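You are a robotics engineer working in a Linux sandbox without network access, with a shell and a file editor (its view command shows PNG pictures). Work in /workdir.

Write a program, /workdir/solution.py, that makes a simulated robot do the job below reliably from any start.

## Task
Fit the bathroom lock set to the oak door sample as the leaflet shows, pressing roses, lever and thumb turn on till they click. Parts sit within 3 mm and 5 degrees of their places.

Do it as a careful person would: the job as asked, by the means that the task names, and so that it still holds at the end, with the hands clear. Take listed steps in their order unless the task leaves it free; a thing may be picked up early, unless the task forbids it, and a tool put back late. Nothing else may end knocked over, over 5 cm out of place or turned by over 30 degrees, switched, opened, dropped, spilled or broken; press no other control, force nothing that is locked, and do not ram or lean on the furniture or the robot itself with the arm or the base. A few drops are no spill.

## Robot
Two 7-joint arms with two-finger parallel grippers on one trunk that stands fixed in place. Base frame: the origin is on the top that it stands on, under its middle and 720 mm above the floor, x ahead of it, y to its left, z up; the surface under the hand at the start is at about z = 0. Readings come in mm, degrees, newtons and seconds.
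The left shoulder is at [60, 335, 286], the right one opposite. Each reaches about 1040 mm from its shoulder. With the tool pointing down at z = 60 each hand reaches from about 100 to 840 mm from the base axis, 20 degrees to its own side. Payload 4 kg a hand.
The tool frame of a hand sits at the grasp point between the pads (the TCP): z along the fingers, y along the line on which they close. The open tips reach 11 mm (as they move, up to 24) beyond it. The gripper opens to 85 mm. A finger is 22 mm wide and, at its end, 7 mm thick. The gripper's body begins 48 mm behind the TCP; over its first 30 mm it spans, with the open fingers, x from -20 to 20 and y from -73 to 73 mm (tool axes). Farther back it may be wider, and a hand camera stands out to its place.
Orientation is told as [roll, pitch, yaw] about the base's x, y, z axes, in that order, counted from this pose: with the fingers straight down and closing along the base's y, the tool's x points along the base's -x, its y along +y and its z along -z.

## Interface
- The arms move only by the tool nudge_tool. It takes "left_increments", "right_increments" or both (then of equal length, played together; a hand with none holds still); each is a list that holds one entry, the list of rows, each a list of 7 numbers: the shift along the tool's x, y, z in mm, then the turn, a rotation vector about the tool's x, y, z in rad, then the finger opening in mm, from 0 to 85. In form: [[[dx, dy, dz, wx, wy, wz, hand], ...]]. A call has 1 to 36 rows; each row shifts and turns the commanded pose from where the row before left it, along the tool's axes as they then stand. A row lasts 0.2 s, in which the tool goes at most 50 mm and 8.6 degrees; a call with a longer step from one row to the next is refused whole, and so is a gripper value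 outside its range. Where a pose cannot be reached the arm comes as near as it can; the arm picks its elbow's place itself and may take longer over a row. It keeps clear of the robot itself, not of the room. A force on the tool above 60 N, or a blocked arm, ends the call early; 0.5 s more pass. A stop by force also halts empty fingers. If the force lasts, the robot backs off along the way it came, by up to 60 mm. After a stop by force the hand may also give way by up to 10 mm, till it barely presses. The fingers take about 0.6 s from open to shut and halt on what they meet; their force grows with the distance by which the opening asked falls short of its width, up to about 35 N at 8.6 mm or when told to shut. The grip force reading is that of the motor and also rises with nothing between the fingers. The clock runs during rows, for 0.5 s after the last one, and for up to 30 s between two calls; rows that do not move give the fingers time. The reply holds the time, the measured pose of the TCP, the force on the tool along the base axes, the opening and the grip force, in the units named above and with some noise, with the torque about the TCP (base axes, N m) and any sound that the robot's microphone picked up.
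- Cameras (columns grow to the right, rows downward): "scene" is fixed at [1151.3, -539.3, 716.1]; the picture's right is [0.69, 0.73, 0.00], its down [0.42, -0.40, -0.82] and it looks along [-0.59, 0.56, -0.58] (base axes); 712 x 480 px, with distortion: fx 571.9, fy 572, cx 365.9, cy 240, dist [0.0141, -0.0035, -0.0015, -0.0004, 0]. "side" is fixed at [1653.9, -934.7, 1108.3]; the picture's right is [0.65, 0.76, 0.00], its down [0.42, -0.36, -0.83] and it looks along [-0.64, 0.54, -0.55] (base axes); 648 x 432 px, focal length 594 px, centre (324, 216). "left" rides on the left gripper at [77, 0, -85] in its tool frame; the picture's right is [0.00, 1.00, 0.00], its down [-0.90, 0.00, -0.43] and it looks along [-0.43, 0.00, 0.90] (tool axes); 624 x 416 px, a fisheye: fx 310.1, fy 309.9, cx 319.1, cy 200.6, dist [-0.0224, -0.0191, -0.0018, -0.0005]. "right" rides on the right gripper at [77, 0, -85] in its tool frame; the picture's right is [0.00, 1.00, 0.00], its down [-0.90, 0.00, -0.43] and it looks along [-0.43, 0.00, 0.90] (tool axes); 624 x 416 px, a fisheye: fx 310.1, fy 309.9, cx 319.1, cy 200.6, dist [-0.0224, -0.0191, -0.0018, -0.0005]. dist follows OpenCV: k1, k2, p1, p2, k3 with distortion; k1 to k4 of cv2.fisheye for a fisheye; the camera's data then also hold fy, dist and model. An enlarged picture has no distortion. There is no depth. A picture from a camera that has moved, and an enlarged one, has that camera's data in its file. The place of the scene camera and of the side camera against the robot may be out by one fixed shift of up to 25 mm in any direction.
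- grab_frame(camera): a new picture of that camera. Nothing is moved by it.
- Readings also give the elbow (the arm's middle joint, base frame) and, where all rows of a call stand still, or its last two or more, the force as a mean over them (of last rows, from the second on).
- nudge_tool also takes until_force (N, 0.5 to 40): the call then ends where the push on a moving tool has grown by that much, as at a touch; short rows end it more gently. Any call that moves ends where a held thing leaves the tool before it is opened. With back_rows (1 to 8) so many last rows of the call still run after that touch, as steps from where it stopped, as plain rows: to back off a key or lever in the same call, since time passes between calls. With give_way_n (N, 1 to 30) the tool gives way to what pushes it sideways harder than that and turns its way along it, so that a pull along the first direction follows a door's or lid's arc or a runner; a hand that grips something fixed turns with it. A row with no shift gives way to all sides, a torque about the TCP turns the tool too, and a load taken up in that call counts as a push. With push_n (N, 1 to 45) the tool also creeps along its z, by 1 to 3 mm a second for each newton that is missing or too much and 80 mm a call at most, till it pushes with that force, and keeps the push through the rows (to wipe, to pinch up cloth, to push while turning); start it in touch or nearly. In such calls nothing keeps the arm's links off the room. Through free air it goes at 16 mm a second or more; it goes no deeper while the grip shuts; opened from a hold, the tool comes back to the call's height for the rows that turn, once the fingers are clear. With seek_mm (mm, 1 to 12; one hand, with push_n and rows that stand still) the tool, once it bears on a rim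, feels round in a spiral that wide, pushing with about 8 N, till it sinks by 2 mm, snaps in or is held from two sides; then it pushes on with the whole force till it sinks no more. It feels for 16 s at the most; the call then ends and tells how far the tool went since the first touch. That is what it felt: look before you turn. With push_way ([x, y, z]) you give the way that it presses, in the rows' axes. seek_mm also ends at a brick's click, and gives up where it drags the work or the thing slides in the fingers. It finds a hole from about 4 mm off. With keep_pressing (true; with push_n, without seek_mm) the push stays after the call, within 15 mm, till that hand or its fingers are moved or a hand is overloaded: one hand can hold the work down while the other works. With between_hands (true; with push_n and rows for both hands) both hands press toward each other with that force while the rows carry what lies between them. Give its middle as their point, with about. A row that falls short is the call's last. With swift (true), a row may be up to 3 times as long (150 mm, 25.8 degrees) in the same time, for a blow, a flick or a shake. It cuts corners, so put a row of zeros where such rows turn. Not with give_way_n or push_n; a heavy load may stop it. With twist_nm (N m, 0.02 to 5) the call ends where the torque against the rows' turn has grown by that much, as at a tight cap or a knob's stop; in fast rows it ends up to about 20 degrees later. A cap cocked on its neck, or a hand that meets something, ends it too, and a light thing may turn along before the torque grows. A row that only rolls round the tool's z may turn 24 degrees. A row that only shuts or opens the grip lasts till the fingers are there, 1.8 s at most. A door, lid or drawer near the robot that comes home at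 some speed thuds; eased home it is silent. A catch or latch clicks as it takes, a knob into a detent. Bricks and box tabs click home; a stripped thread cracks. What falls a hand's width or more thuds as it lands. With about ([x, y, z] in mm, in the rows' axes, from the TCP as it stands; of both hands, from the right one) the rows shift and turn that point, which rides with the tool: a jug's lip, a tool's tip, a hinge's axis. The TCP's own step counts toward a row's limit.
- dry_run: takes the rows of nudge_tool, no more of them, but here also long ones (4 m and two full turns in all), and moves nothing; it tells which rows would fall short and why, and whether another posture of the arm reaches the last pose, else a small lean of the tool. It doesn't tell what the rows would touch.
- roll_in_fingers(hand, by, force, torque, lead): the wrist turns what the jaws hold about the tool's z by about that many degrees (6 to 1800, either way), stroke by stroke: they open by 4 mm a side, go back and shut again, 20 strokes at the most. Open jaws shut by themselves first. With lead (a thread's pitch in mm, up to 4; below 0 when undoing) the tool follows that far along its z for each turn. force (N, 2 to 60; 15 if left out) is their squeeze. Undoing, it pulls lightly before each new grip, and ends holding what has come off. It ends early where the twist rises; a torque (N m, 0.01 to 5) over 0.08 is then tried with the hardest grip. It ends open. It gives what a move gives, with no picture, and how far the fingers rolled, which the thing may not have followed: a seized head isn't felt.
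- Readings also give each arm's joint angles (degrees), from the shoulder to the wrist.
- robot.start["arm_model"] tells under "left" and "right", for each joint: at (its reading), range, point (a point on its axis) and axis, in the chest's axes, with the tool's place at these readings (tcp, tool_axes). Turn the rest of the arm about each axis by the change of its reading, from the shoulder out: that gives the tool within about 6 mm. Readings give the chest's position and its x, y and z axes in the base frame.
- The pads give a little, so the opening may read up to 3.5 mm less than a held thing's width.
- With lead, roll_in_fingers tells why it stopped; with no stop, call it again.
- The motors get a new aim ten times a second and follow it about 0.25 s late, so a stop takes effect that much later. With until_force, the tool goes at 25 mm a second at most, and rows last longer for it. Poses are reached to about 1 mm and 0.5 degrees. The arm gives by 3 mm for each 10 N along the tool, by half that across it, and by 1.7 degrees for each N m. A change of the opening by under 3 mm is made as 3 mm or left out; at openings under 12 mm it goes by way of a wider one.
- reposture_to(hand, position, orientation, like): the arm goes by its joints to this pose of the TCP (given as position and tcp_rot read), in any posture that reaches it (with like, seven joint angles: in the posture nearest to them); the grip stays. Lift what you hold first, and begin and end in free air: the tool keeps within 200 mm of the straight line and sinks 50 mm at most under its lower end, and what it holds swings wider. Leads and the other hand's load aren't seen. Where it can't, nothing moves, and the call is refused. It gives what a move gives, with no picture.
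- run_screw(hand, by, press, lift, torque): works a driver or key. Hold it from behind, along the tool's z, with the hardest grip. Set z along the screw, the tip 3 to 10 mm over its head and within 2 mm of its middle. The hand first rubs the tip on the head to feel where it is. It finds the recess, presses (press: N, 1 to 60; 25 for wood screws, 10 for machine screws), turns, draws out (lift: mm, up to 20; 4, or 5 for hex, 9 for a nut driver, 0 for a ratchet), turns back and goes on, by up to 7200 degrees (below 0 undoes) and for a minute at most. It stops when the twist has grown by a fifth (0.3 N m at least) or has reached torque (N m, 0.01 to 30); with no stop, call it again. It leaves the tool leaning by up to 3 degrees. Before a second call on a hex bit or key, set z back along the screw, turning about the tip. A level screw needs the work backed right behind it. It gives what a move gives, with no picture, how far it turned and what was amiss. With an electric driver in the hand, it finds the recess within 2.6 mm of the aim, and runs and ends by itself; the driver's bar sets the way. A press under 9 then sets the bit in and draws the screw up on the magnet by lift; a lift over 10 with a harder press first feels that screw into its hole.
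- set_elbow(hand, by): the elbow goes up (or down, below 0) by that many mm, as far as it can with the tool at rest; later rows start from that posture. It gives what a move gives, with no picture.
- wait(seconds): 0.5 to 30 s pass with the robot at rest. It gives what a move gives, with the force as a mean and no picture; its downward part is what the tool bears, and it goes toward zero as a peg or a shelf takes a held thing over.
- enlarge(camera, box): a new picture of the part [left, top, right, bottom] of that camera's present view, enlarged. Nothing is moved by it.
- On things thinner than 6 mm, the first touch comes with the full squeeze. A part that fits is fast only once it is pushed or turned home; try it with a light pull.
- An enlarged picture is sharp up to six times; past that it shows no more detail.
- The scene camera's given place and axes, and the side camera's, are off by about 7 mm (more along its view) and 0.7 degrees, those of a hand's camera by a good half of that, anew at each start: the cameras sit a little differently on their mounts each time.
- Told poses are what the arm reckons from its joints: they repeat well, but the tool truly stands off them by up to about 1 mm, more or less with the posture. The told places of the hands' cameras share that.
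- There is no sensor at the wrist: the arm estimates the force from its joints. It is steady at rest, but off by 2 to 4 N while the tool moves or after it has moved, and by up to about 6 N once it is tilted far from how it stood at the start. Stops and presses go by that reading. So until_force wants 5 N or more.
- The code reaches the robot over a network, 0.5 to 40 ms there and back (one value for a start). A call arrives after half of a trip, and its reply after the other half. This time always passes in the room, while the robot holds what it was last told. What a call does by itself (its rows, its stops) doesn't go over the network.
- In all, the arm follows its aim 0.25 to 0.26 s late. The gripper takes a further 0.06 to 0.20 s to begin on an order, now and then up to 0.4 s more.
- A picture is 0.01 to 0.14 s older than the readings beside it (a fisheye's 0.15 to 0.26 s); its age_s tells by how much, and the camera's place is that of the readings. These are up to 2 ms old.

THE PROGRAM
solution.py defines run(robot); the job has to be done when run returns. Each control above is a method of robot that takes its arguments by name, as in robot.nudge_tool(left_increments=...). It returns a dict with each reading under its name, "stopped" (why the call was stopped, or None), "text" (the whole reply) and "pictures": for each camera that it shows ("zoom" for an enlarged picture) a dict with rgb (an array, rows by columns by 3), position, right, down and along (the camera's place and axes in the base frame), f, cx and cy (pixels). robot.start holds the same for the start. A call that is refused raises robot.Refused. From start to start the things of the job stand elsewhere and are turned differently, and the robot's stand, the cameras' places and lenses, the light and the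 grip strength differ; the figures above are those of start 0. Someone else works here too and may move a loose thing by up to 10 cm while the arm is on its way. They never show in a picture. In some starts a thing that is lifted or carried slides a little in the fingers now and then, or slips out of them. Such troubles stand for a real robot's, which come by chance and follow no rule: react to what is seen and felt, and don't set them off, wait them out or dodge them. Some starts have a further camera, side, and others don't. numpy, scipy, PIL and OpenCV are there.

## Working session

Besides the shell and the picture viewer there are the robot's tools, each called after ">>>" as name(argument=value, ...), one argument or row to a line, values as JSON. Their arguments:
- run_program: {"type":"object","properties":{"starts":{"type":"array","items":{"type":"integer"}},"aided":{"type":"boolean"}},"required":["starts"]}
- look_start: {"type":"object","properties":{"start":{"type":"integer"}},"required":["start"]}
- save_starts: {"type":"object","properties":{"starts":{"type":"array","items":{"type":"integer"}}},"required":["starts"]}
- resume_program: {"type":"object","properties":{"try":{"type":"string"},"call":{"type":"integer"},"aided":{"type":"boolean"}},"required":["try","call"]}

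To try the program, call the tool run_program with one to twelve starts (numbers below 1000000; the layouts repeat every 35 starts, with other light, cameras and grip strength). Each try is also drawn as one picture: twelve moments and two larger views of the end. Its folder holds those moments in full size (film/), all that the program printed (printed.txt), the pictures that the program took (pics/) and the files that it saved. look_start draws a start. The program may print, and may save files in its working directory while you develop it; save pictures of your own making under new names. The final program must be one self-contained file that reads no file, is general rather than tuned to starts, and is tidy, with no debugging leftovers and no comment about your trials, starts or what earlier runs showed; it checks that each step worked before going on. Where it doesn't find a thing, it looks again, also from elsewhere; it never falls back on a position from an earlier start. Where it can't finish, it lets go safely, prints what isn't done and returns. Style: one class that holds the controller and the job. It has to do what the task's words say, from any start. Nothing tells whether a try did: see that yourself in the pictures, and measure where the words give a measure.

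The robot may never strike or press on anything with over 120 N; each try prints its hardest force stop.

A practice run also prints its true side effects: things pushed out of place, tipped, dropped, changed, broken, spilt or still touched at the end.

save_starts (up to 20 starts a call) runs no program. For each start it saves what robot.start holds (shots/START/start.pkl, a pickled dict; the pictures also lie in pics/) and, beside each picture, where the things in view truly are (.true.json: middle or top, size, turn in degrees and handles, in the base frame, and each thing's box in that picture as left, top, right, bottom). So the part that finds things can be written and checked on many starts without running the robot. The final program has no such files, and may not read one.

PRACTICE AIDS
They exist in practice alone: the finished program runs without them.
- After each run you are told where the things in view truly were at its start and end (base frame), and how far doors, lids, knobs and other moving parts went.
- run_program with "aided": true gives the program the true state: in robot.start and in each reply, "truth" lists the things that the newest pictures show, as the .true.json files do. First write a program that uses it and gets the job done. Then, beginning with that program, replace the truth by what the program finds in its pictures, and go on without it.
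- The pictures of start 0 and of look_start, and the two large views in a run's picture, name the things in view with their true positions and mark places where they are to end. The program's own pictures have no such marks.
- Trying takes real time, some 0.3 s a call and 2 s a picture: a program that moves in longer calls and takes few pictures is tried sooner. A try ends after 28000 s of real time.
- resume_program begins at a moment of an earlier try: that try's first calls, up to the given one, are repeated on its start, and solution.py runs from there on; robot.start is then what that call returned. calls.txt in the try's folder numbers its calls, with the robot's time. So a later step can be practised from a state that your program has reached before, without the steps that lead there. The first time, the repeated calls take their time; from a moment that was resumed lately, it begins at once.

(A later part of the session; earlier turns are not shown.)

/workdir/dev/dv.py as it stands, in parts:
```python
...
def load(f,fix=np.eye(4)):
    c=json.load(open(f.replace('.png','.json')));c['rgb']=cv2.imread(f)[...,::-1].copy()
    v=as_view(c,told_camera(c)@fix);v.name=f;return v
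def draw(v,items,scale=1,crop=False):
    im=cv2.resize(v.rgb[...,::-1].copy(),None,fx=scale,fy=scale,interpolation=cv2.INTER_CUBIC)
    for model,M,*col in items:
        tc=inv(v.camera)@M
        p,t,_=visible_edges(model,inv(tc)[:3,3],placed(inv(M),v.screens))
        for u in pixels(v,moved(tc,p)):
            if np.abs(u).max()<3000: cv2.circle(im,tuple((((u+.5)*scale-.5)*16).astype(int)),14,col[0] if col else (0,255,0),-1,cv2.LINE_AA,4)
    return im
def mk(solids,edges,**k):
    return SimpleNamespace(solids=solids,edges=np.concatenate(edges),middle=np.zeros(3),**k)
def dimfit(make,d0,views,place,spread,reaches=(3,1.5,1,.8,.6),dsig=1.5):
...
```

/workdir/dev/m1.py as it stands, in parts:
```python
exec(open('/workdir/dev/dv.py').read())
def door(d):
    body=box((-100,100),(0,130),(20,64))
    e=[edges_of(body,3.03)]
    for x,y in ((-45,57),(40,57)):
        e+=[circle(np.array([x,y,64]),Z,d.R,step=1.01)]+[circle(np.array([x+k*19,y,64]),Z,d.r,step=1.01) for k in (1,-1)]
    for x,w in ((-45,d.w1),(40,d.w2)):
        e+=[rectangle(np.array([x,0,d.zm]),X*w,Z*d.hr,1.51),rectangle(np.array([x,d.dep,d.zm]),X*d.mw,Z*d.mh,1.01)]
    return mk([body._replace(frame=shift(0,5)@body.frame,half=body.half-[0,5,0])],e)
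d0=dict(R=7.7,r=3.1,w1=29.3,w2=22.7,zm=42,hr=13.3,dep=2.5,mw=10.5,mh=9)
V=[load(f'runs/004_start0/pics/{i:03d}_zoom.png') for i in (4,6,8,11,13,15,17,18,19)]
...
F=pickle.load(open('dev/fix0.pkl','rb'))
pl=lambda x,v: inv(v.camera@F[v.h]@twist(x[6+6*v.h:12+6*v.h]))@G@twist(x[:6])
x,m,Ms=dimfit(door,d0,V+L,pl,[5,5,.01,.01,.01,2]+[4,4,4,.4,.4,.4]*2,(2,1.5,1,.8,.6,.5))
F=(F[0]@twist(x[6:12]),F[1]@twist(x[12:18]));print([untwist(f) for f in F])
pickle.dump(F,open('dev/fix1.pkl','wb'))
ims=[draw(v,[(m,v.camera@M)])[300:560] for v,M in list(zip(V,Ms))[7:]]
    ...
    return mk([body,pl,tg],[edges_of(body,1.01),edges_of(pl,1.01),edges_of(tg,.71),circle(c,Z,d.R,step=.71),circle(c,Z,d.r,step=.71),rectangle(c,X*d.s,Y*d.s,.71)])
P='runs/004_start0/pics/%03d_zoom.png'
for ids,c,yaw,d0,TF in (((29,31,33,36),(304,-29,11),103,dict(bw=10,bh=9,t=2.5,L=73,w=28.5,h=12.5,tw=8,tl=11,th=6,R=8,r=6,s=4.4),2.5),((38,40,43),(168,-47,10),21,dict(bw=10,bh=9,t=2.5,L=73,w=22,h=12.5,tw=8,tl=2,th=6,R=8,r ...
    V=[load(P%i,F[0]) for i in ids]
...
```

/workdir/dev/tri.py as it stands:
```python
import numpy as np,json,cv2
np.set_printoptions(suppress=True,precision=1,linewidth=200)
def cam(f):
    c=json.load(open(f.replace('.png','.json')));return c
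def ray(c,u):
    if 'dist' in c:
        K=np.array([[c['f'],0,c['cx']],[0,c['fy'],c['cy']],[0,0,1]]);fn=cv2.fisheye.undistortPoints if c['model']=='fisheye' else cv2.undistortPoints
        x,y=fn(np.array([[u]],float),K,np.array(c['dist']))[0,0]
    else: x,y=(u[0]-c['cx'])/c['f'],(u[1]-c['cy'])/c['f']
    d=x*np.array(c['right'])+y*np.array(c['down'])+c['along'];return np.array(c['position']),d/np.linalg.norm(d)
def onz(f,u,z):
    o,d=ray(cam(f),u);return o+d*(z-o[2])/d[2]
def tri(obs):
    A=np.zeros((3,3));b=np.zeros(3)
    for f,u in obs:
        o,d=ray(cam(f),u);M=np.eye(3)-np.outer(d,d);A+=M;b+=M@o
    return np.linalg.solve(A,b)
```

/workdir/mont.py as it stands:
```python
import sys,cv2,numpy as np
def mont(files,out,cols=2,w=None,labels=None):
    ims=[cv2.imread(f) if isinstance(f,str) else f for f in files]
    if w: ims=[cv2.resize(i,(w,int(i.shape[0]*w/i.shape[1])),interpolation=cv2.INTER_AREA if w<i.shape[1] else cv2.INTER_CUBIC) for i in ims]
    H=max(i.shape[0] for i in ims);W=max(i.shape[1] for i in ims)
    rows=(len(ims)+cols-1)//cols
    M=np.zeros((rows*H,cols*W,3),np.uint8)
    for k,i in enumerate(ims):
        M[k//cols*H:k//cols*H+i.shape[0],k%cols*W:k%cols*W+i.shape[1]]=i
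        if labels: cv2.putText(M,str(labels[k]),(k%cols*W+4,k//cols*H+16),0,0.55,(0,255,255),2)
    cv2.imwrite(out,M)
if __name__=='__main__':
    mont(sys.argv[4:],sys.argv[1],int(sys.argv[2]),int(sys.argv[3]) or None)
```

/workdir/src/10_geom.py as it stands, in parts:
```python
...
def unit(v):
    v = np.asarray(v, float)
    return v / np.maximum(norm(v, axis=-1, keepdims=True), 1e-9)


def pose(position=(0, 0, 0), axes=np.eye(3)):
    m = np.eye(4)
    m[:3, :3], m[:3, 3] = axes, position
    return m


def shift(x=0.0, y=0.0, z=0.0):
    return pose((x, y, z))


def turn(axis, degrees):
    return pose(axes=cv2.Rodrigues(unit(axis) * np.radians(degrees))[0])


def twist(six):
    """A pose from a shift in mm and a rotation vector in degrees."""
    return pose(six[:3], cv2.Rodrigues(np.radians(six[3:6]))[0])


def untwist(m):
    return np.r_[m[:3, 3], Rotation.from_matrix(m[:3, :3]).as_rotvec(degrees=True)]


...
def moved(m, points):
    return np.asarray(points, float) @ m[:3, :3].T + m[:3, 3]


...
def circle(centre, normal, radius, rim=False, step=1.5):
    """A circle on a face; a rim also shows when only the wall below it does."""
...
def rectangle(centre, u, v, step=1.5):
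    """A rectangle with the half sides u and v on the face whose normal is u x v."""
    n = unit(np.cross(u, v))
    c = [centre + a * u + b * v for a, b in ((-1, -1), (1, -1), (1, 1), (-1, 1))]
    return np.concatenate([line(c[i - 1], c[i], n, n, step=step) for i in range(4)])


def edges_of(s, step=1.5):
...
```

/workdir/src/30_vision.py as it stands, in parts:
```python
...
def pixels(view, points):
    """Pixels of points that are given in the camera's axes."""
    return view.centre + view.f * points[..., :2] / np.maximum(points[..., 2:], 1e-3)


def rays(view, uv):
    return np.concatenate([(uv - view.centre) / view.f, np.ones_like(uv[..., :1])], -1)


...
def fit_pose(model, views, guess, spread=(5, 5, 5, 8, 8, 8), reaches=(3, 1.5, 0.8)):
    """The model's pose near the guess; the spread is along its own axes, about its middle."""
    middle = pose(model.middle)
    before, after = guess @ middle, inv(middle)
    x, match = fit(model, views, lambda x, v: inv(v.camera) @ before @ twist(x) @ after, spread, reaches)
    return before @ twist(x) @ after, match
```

View /workdir/v/a.png

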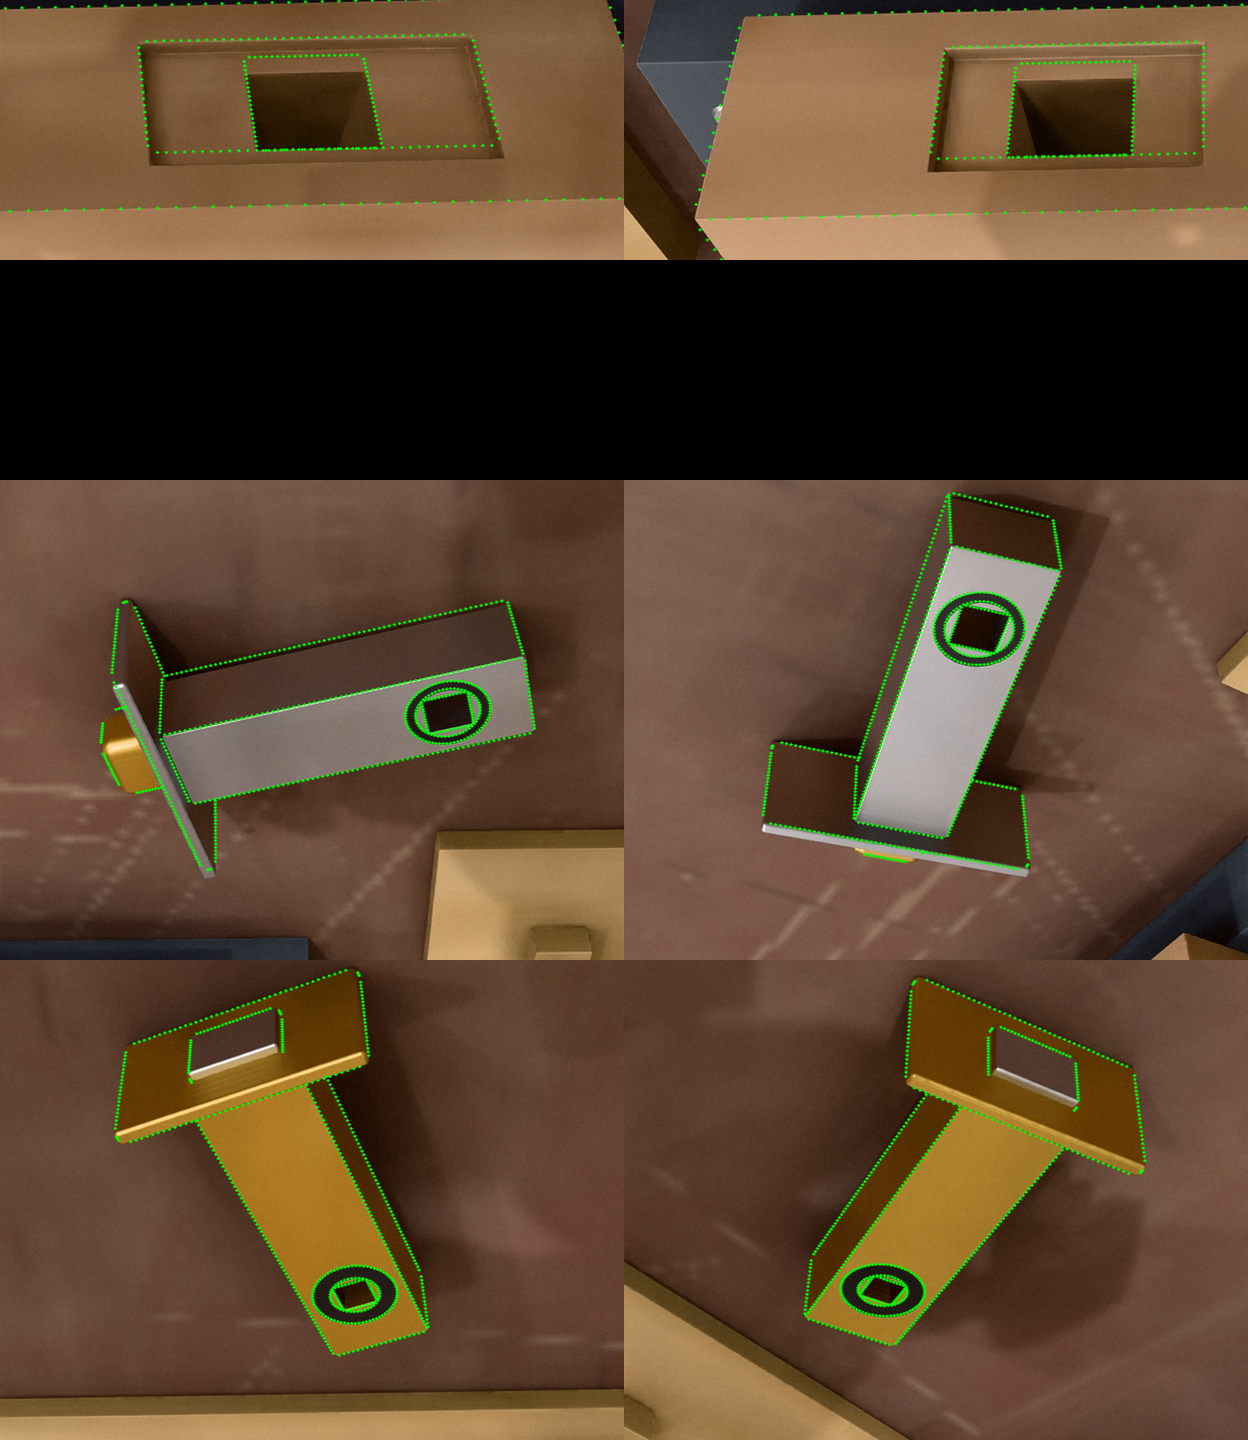

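```bash
cd /workdir; python - <<'E'
s=open('dev/m1.py').read()
s=s.replace('(20,64)','(22,66)').replace(',64]',',66]').replace('zm=42,hr=13.3,dep=2.5,mw=10.5,mh=9','zm=44,hr=13.3,dep=3,mw=10.6,mh=8.6').replace('bh=9,t=2.5','bh=8,t=3')
s=s.replace("pl=lambda x,v: inv(v.camera@F[v.h]","F=[f@shift(0,1,-3) for f in F]\npl=lambda x,v: inv(v.camera@F[v.h]")
s=s.replace("x,m,Ms=dimfit(door,d0,V+L,pl,[5,5,.01,.01,.01,2]+[4,4,4,.4,.4,.4]*2,(2,1.5,1,.8,.6,.5))","""x,s=fit(door(SimpleNamespace(**d0)),V+L,pl,[5,5,.01,.01,.01,2]+[4,4,4,.4,.4,.4]*2,(5,3,2,1));print(s)
G=G@twist(x[:6]);F=(F[0]@twist(x[6:12]),F[1]@twist(x[12:18]))
x,m,Ms=dimfit(door,d0,V+L,pl,[5,5,.01,.01,.01,2]+[4,4,4,.4,.4,.4]*2,(1,.8,.6,.5));print(untwist(G@twist(x[:6])))""")
open('dev/m1.py','w').write(s)
E
python dev/m1.py
cat > dev/m2.py <<'E'
exec(open('/workdir/dev/dv.py').read())
F=pickle.load(open('dev/fix1.pkl','rb'))
P4='runs/004_start0/pics/%03d_zoom.png';P5='runs/005_start0/pics/%03d_zoom.png'
ims=[]
def go(make,d0,V,G,show,mid=(0,0,0),re=(1.5,1.5,1,.8,.6,.5),sp=[3]*6,pre=(4,2,1)):
    m=make(SimpleNamespace(**d0));m.middle=np.array(mid,float)
    if pre: G,s=fit_pose(m,V,G,spread=np.array(sp)*2,reaches=pre);print(s)
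    x,m,Ms=dimfit(make,d0,V,lambda x,v:inv(v.camera)@G@twist(x),sp,re)
    G=G@twist(x);print('centre',moved(G,mid),Rotation.from_matrix(G[:3,:3]).as_euler('xyz',degrees=True))
    for k in show: ims.append(draw(V[k],[(m,V[k].camera@Ms[k])]))
def rose(d):
    b=rod([0,0,0],[0,0,d.h],26);pins=[rod([k*19,0,-d.pl],[k*19,0,0],d.pr) for k in (1,-1)]
    return mk([b]+pins,[edges_of(b,1.01),circle(Z*9,Z,d.R,step=1.01),circle(Z*9,Z,d.r,step=.71)]+[edges_of(p,.51) for p in pins])
go(rose,dict(h=8,pl=9,pr=2.6,R=25,r=8.5),[load(P5%i,F[0]) for i in (5,8,11)],pose([780,-72,9])@turn(Z,76),[1])
def turnm(d):
    a=rod([0,0,d.c],[0,0,d.z1],d.r1);b=rod([0,0,d.z1],[0,0,d.z2],d.r2);w=box((-d.t,d.t),(-d.w,d.w),(d.z3,d.z4),3)
    return mk([a,b,w],[edges_of(a,.51),edges_of(b,.51),edges_of(w,.51),rectangle(0*Z,Y*d.s,X*d.s,.51),circle(0*Z,-Z,d.r0,step=.51)])
go(turnm,dict(c=1,z1=5,z2=18,r1=8,r2=11.5,t=5,w=18,z3=17,z4=33,s=3.4,r0=7),[load(P4%i,F[0]) for i in (50,52,54)],pose([488,-36,10])@turn(Z,153)@turn(Y,112)@shift(z=-16.5),[0,1,2],(0,0,16.5))
def lever(d):
    a=rod([0,0,1],[0,0,d.z1],d.r1);b=rod([0,0,d.z1],[0,0,d.z2],d.r2);n=rod([0,0,d.z2],[0,0,d.h-6],d.r);w=rod([0,6,d.h],[0,d.L,d.h],d.r)
    return mk([a,b,n,w],[edges_of(a,.51),edges_of(b,.51),edges_of(n,.51)[:10],edges_of(w,1.01),rectangle(0*Z,Y*d.s,X*d.s,.51),circle(0*Z,-Z,d.r0,step=.51)])
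V=[load(P5%i,F[0]) for i in (14,17)]+[load(P5%51,F[1])]
go(lever,dict(z1=5,z2=27,r1=8,r2=10.5,h=41,r=9,L=115.5,s=4.4,r0=7),V,pose([724,96,24])@turn(Z,188)@turn(Y,-93)@shift(0,-52.5,-25),[0,1,2],(0,52.5,25))
mont(ims,'v/a.png',3,560)
E
python dev/m2.py
```

```text
0.6203348911811913
x [-0.02  0.03  0.    0.   -0.   -0.02  0.1   0.14 -0.02  0.02 -0.02  0.02  0.06  0.01 -0.01  0.   -0.01  0.02] match [0.78 0.67 0.56 0.54 0.68 0.66 0.7  0.51 0.52 0.67 0.76 0.66 0.7  0.65] slack [ 0.65  0.35  0.67  0.33  0.23  0.2  -0.43 -0.12 -0.28 -0.32 -0.32 -0.13 -0.2  -0.15 -0.17 -0.13 -0.15 -0.03  0.31 -0.62 -0.1   0.61 -0.25  0.26 -0.1  -0.32  0.15  0.07]
R=7.69(0.02)  r=3.06(0.03)  w1=29.30(0.05)  w2=22.78(0.05)  zm=44.40(0.04)  hr=13.21(0.03)  dep=2.86(0.05)  mw=10.59(0.03)  mh=8.27(0.04)
[429.62  50.86   0.     0.    -0.     0.07]
[array([ 0.89,  1.31, -3.73,  0.29,  0.15,  0.74]), array([ 4.14,  0.67,  0.21,  0.24, -0.23,  0.34])]
0.4668802184814436
x [-0.29  0.17  0.55  0.21  0.23  0.02] match [0.7  0.49 0.57 0.49] slack [ 0.34  0.14  0.05  0.1   0.61 -0.08 -0.1  -0.38]
bw=9.96(0.02)  bh=7.82(0.03)  t=2.81(0.04)  L=72.81(0.05)  w=28.38(0.05)  h=12.48(0.06)  tw=7.79(0.08)  tl=10.73(0.06)  th=5.01(0.10)  R=8.14(0.02)  r=6.22(0.03)  s=4.46(0.03)
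centre [303.69 -28.43  10.59] [ -3.63  -0.21 102.84]
0.5442971988510787
x [ 0.06 -0.14  0.32  0.06  0.01 -0.01] match [0.71 0.59 0.58] slack [ 0.22  0.12  0.31  0.08 -0.15 -0.23]
bw=9.94(0.02)  bh=7.90(0.05)  t=2.59(0.06)  L=72.47(0.09)  w=22.09(0.05)  h=12.73(0.08)  tw=8.03(0.07)  tl=2.15(0.07)  th=5.49(0.12)  R=8.15(0.02)  r=4.79(0.03)  s=3.47(0.04)
centre [168.06 -47.03  10.37] [-3.57  0.07 20.63]
0.5848973393331676
x [-0.22  0.07  0.18 -0.03 -0.    0.95] match [0.53 0.51 0.59] slack [ 0.65 -0.84 -0.26  0.06  0.83  0.09]
h=8.03(0.03)  pl=8.46(0.14)  pr=2.92(0.07)  R=24.96(0.03)  r=8.43(0.02)
centre [780.42 -70.39   9.67] [-0.11 -0.24 75.73]
0.46004235223011264
x [ 0.29 -0.25 -0.02 -0.16 -0.17 -2.59] match [0.51 0.53 0.48] slack [ 0.61 -0.04 -0.18  0.21 -0.12 -0.23]
c=1.07(0.05)  z1=5.04(0.05)  z2=18.13(0.07)  r1=8.01(0.04)  r2=11.53(0.04)  t=4.45(0.07)  w=17.95(0.07)  z3=16.11(0.08)  z4=33.18(0.09)  s=3.41(0.06)  r0=7.18(0.06)
centre [488.36 -35.14   9.92] [178.95  67.92 -27.57]
0.3129079782964603
x [ 0.5   0.19 -0.38  0.18  1.11  0.04] match [0.2  0.46 0.43] slack [ 0.14  0.11  0.08 -0.09 -0.12 -0.06]
z1=4.99(0.05)  z2=26.96(0.11)  r1=7.98(0.06)  r2=10.49(0.04)  h=40.08(0.12)  r=8.85(0.03)  L=114.87(0.22)  s=4.27(0.07)  r0=7.13(0.07)
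centre [723.3   96.34  24.69] [178.35 -87.24  10.03]
```

View /workdir/v/a.png

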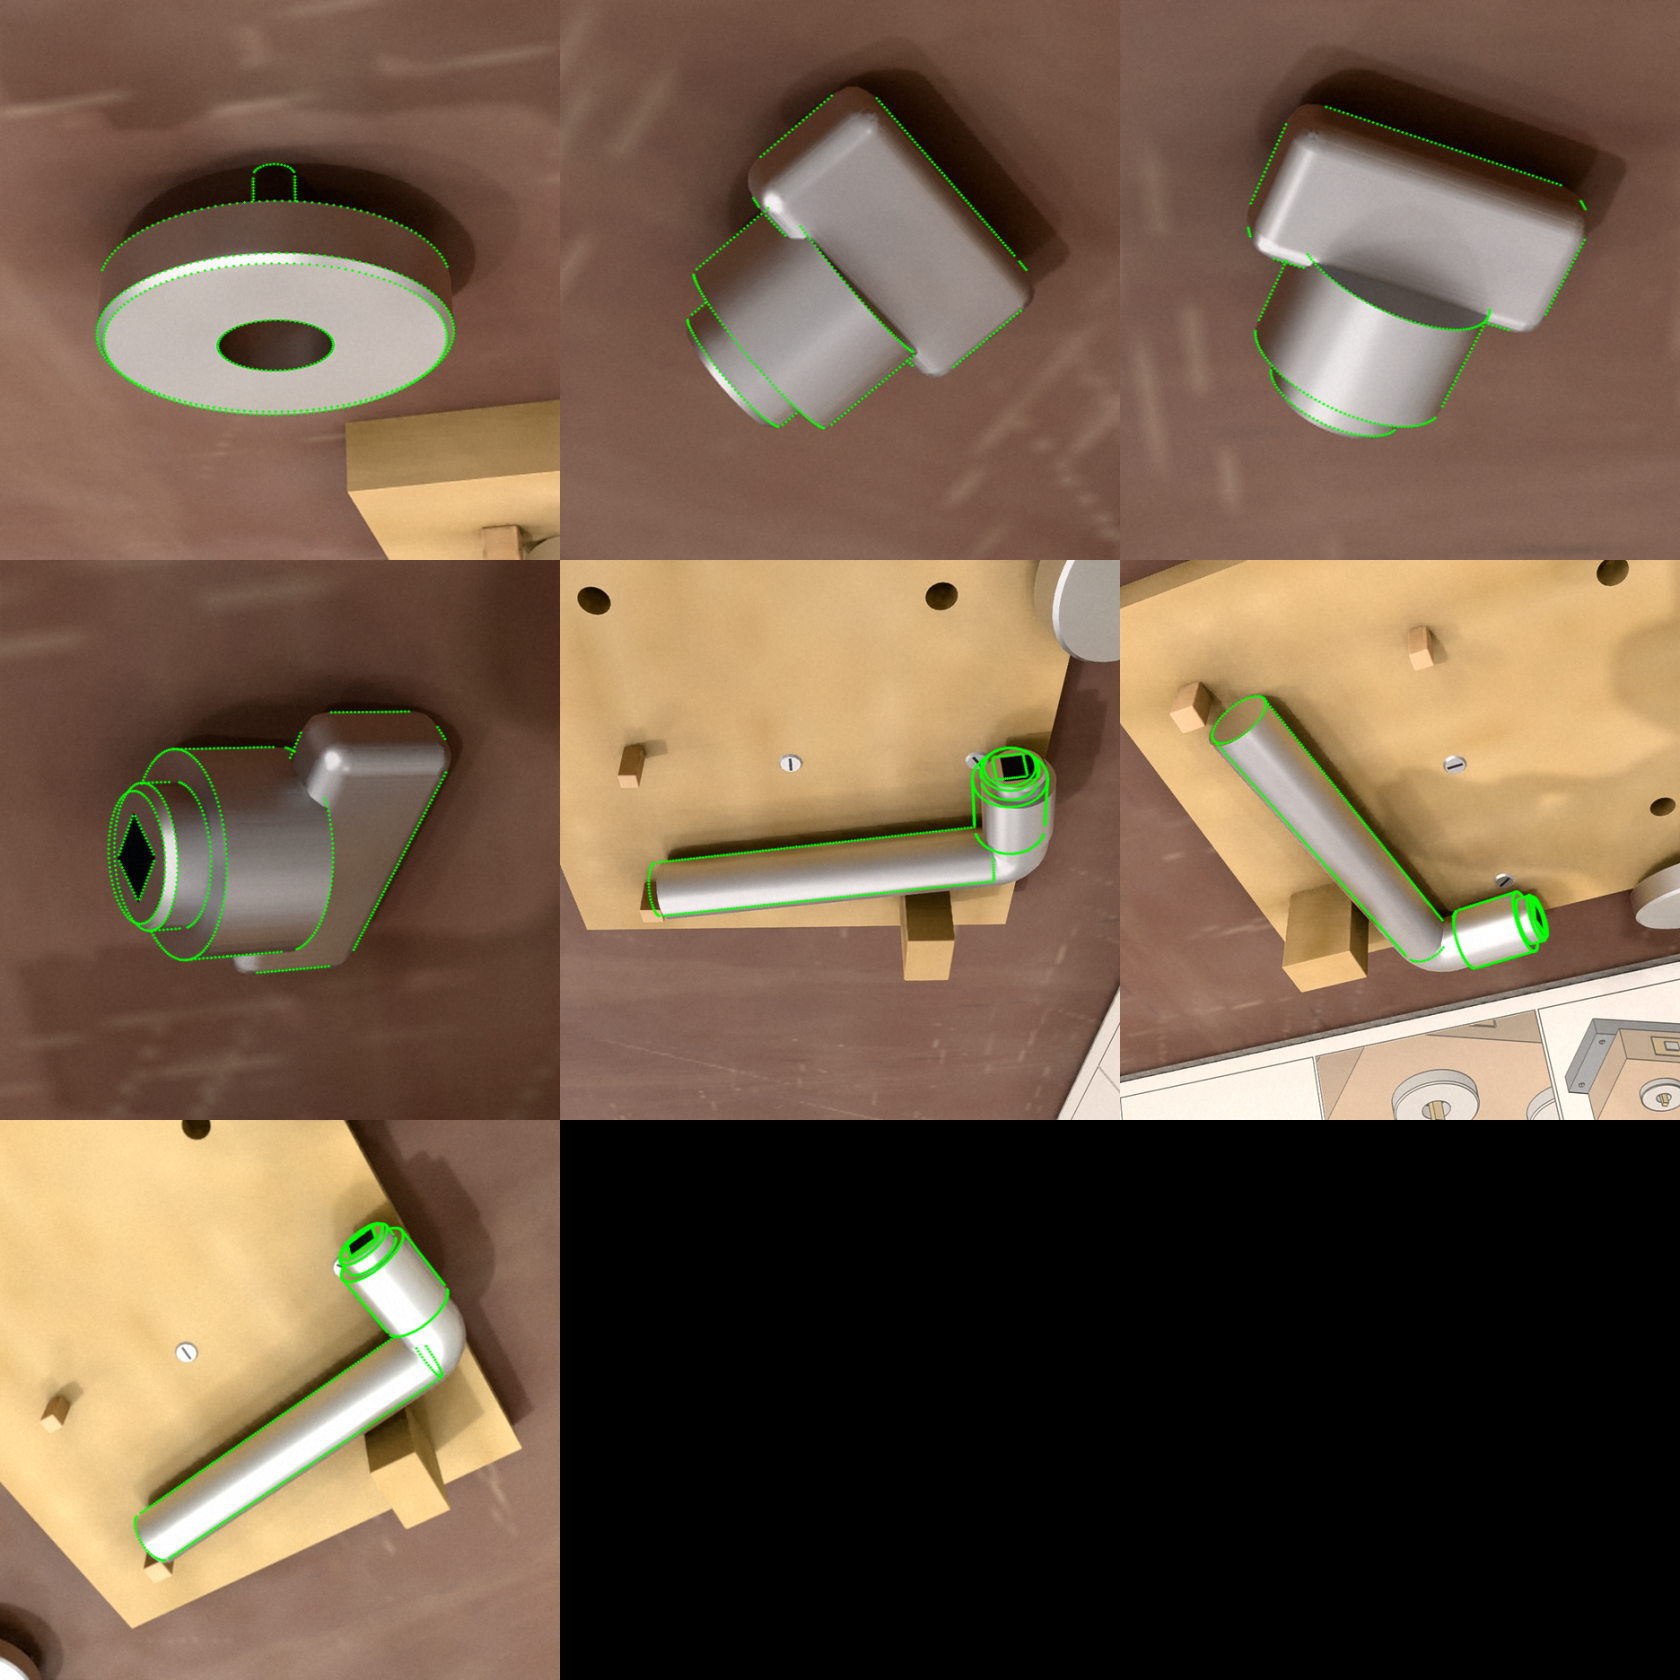

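```bash
cd /workdir; cat > dev/m3.py <<'E'
exec(open('/workdir/dev/m2.py').read().split('def rose')[0])
D=shift(430,50.5)
def bA(d):
    S=[box((d.x0,d.x1),(d.y0,d.y1),(0,d.h)),box((d.a0,d.a1),(d.b0,d.b1),(d.h,d.hh)),box((d.r0,d.r1),(d.s0,d.s1),(d.h,d.rh)),box((d.q0,d.q1),(d.s0,d.s1),(d.h,d.rh)),
       box((-329,-321),(61,69),(6,86)),box((-328,-322),(-3,3),(6,78))]
    return mk(S,[edges_of(s,2.03) for s in S])
go(bA,dict(x0=-355,x1=-155,y0=-28,y1=97,h=6,a0=-340,a1=-310,b0=-15,b1=80,hh=26,r0=-273,r1=-259,q0=-194,q1=-180,s0=3,s1=62,rh=14),[load(P5%i,F[0]) for i in (23,26,29,31,33)],D,[0,2],re=(4,3,2,1.5,1),sp=[1,1,.3,.05,.05,.1],pre=None)
def bB(d):
    S=[box((d.x0,d.x1),(d.y0,d.y1),(0,d.h)),box((d.a0,d.a1),(d.b0,d.b1),(d.h,d.hh)),box((d.p-3,d.p+3),(d.q-3,d.q+3),(d.h,d.ph)),box((d.p2-4,d.p2+4),(d.q2-4,d.q2+4),(d.h,d.ph))]
    return mk(S,[edges_of(s,2.03) for s in S])
import sys;sys.path.insert(0,'dev')
def tri(obs):
    A=np.zeros((3,3));b=np.zeros(3)
    for v,u in obs:
        d=unit(v.camera[:3,:3]@rays(v,np.array(u,float)));M=np.eye(3)-np.outer(d,d);A+=M;b+=M@v.camera[:3,3]
    return np.linalg.solve(A,b)-D[:3,3]
a,b,c=load(P5%14,F[0]),load(P5%17,F[0]),load(P5%51,F[1]);k=624/560
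U=lambda x,y:((x%560)*k,(y%560)*k)
print(tri([(a,U(929,961)),(b,U(1325,966))]),tri([(a,U(929,961)),(c,U(412,1498))]),tri([(a,U(904,941)),(b,U(1283,967))]),tri([(a,U(948,979)),(b,U(1367,977))]))
print('peg',tri([(a,U(628,777)),(b,U(1421,658)),(c,U(52,1421))]),tri([(b,U(1186,717)),(c,U(158,1572))]))
go(bB,dict(x0=160,x1=360,y0=-50,y1=105,h=14,a0=315,a1=345,b0=65,b1=85,hh=45,p=265,q=-5,p2=330,q2=-20,ph=24),[a,b,c,load(P5%20,F[0]),load('runs/004_start0/pics/006_zoom.png',F[0])],D,[1,3],re=(6,4,3,2,1.5,1),sp=[1,1,.3,.05,.05,.1],pre=None)
mont(ims,'v/a.png',2,500)
from tri import tri as T2
S='shots/%d/pics/000_%s.png'
print('foot top',T2([(S%(5,'scene'),(460,366)),(S%(18,'scene'),(986-712,622-480))]))
E
python dev/m3.py
python - <<'E'
exec(open('/workdir/dev/dv.py').read())
ims=[]
for st,cam in [(0,'scene'),(5,'scene'),(1,'scene'),(25,'scene'),(6,'side'),(5,'side')]:
    v=load(f'shots/{st}/pics/000_{cam}.png')
    S=[rod([0,0,0],[0,0,45],45),box((-45,75),(-28,28),(45,125)),rod([30,0,100],[-50,0,900],16)]
    m=mk(S,[edges_of(s,6) for s in S]);im=draw(v,[(m,np.eye(4))])
    u=pixels(v,moved(inv(v.camera),[0,0,200.])).astype(int);x0=int(np.clip(u[0]-150,0,im.shape[1]-300));ims.append(im[:420,x0:x0+300])
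mont(ims,'v/b.png',6)
E
```

```text
x [ 0.2   0.87 -0.22  0.02 -0.04  0.11] match [0.61 0.53 0.53 0.44 0.47] slack [ 0.56 -0.08  0.29  0.17  0.2   0.02 -0.11 -0.27 -0.18 -0.32]
x0=-355.07(0.10)  x1=-154.71(0.13)  y0=-29.75(0.09)  y1=95.57(0.11)  h=5.53(0.12)  a0=-340.00(0.08)  a1=-310.08(0.08)  b0=-15.66(0.11)  b1=81.42(0.14)  hh=25.55(0.14)  r0=-273.79(0.09)  r1=-259.95(0.09)  q0=-193.60(0.12)  q1=-179.78(0.13)  s0=0.42(0.14)  s1=60.39(0.16)  rh=13.31(0.16)
centre [430.2   51.37  -0.22] [ 0.02 -0.04  0.11]
[330.4   74.55  43.41] [329.16  73.68  47.3 ] [341.99  70.4   35.33] [317.01  76.63  54.51]
peg [264.47 -14.    24.54] [329.49 -20.11  25.5 ]
x [-1.5  -0.38 -0.1   0.03  0.01  0.05] match [0.25 0.37 0.36 0.58 0.39] slack [ 1.01  0.16  0.49 -0.66 -1.25  0.   -0.94  0.57  0.44 -0.25]
x0=155.89(0.54)  x1=356.78(0.54)  y0=-49.20(0.53)  y1=106.36(0.54)  h=13.87(0.18)  a0=319.68(0.54)  a1=343.46(0.54)  b0=66.19(0.54)  b1=81.32(0.55)  hh=45.25(0.21)  p=264.73(0.57)  q=-5.86(0.61)  p2=331.07(0.56)  q2=-19.67(0.55)  ph=26.03(0.32)
centre [428.5   50.12  -0.1 ] [0.03 0.01 0.05]
foot top [-25.3  -6.6 -14.5]
```

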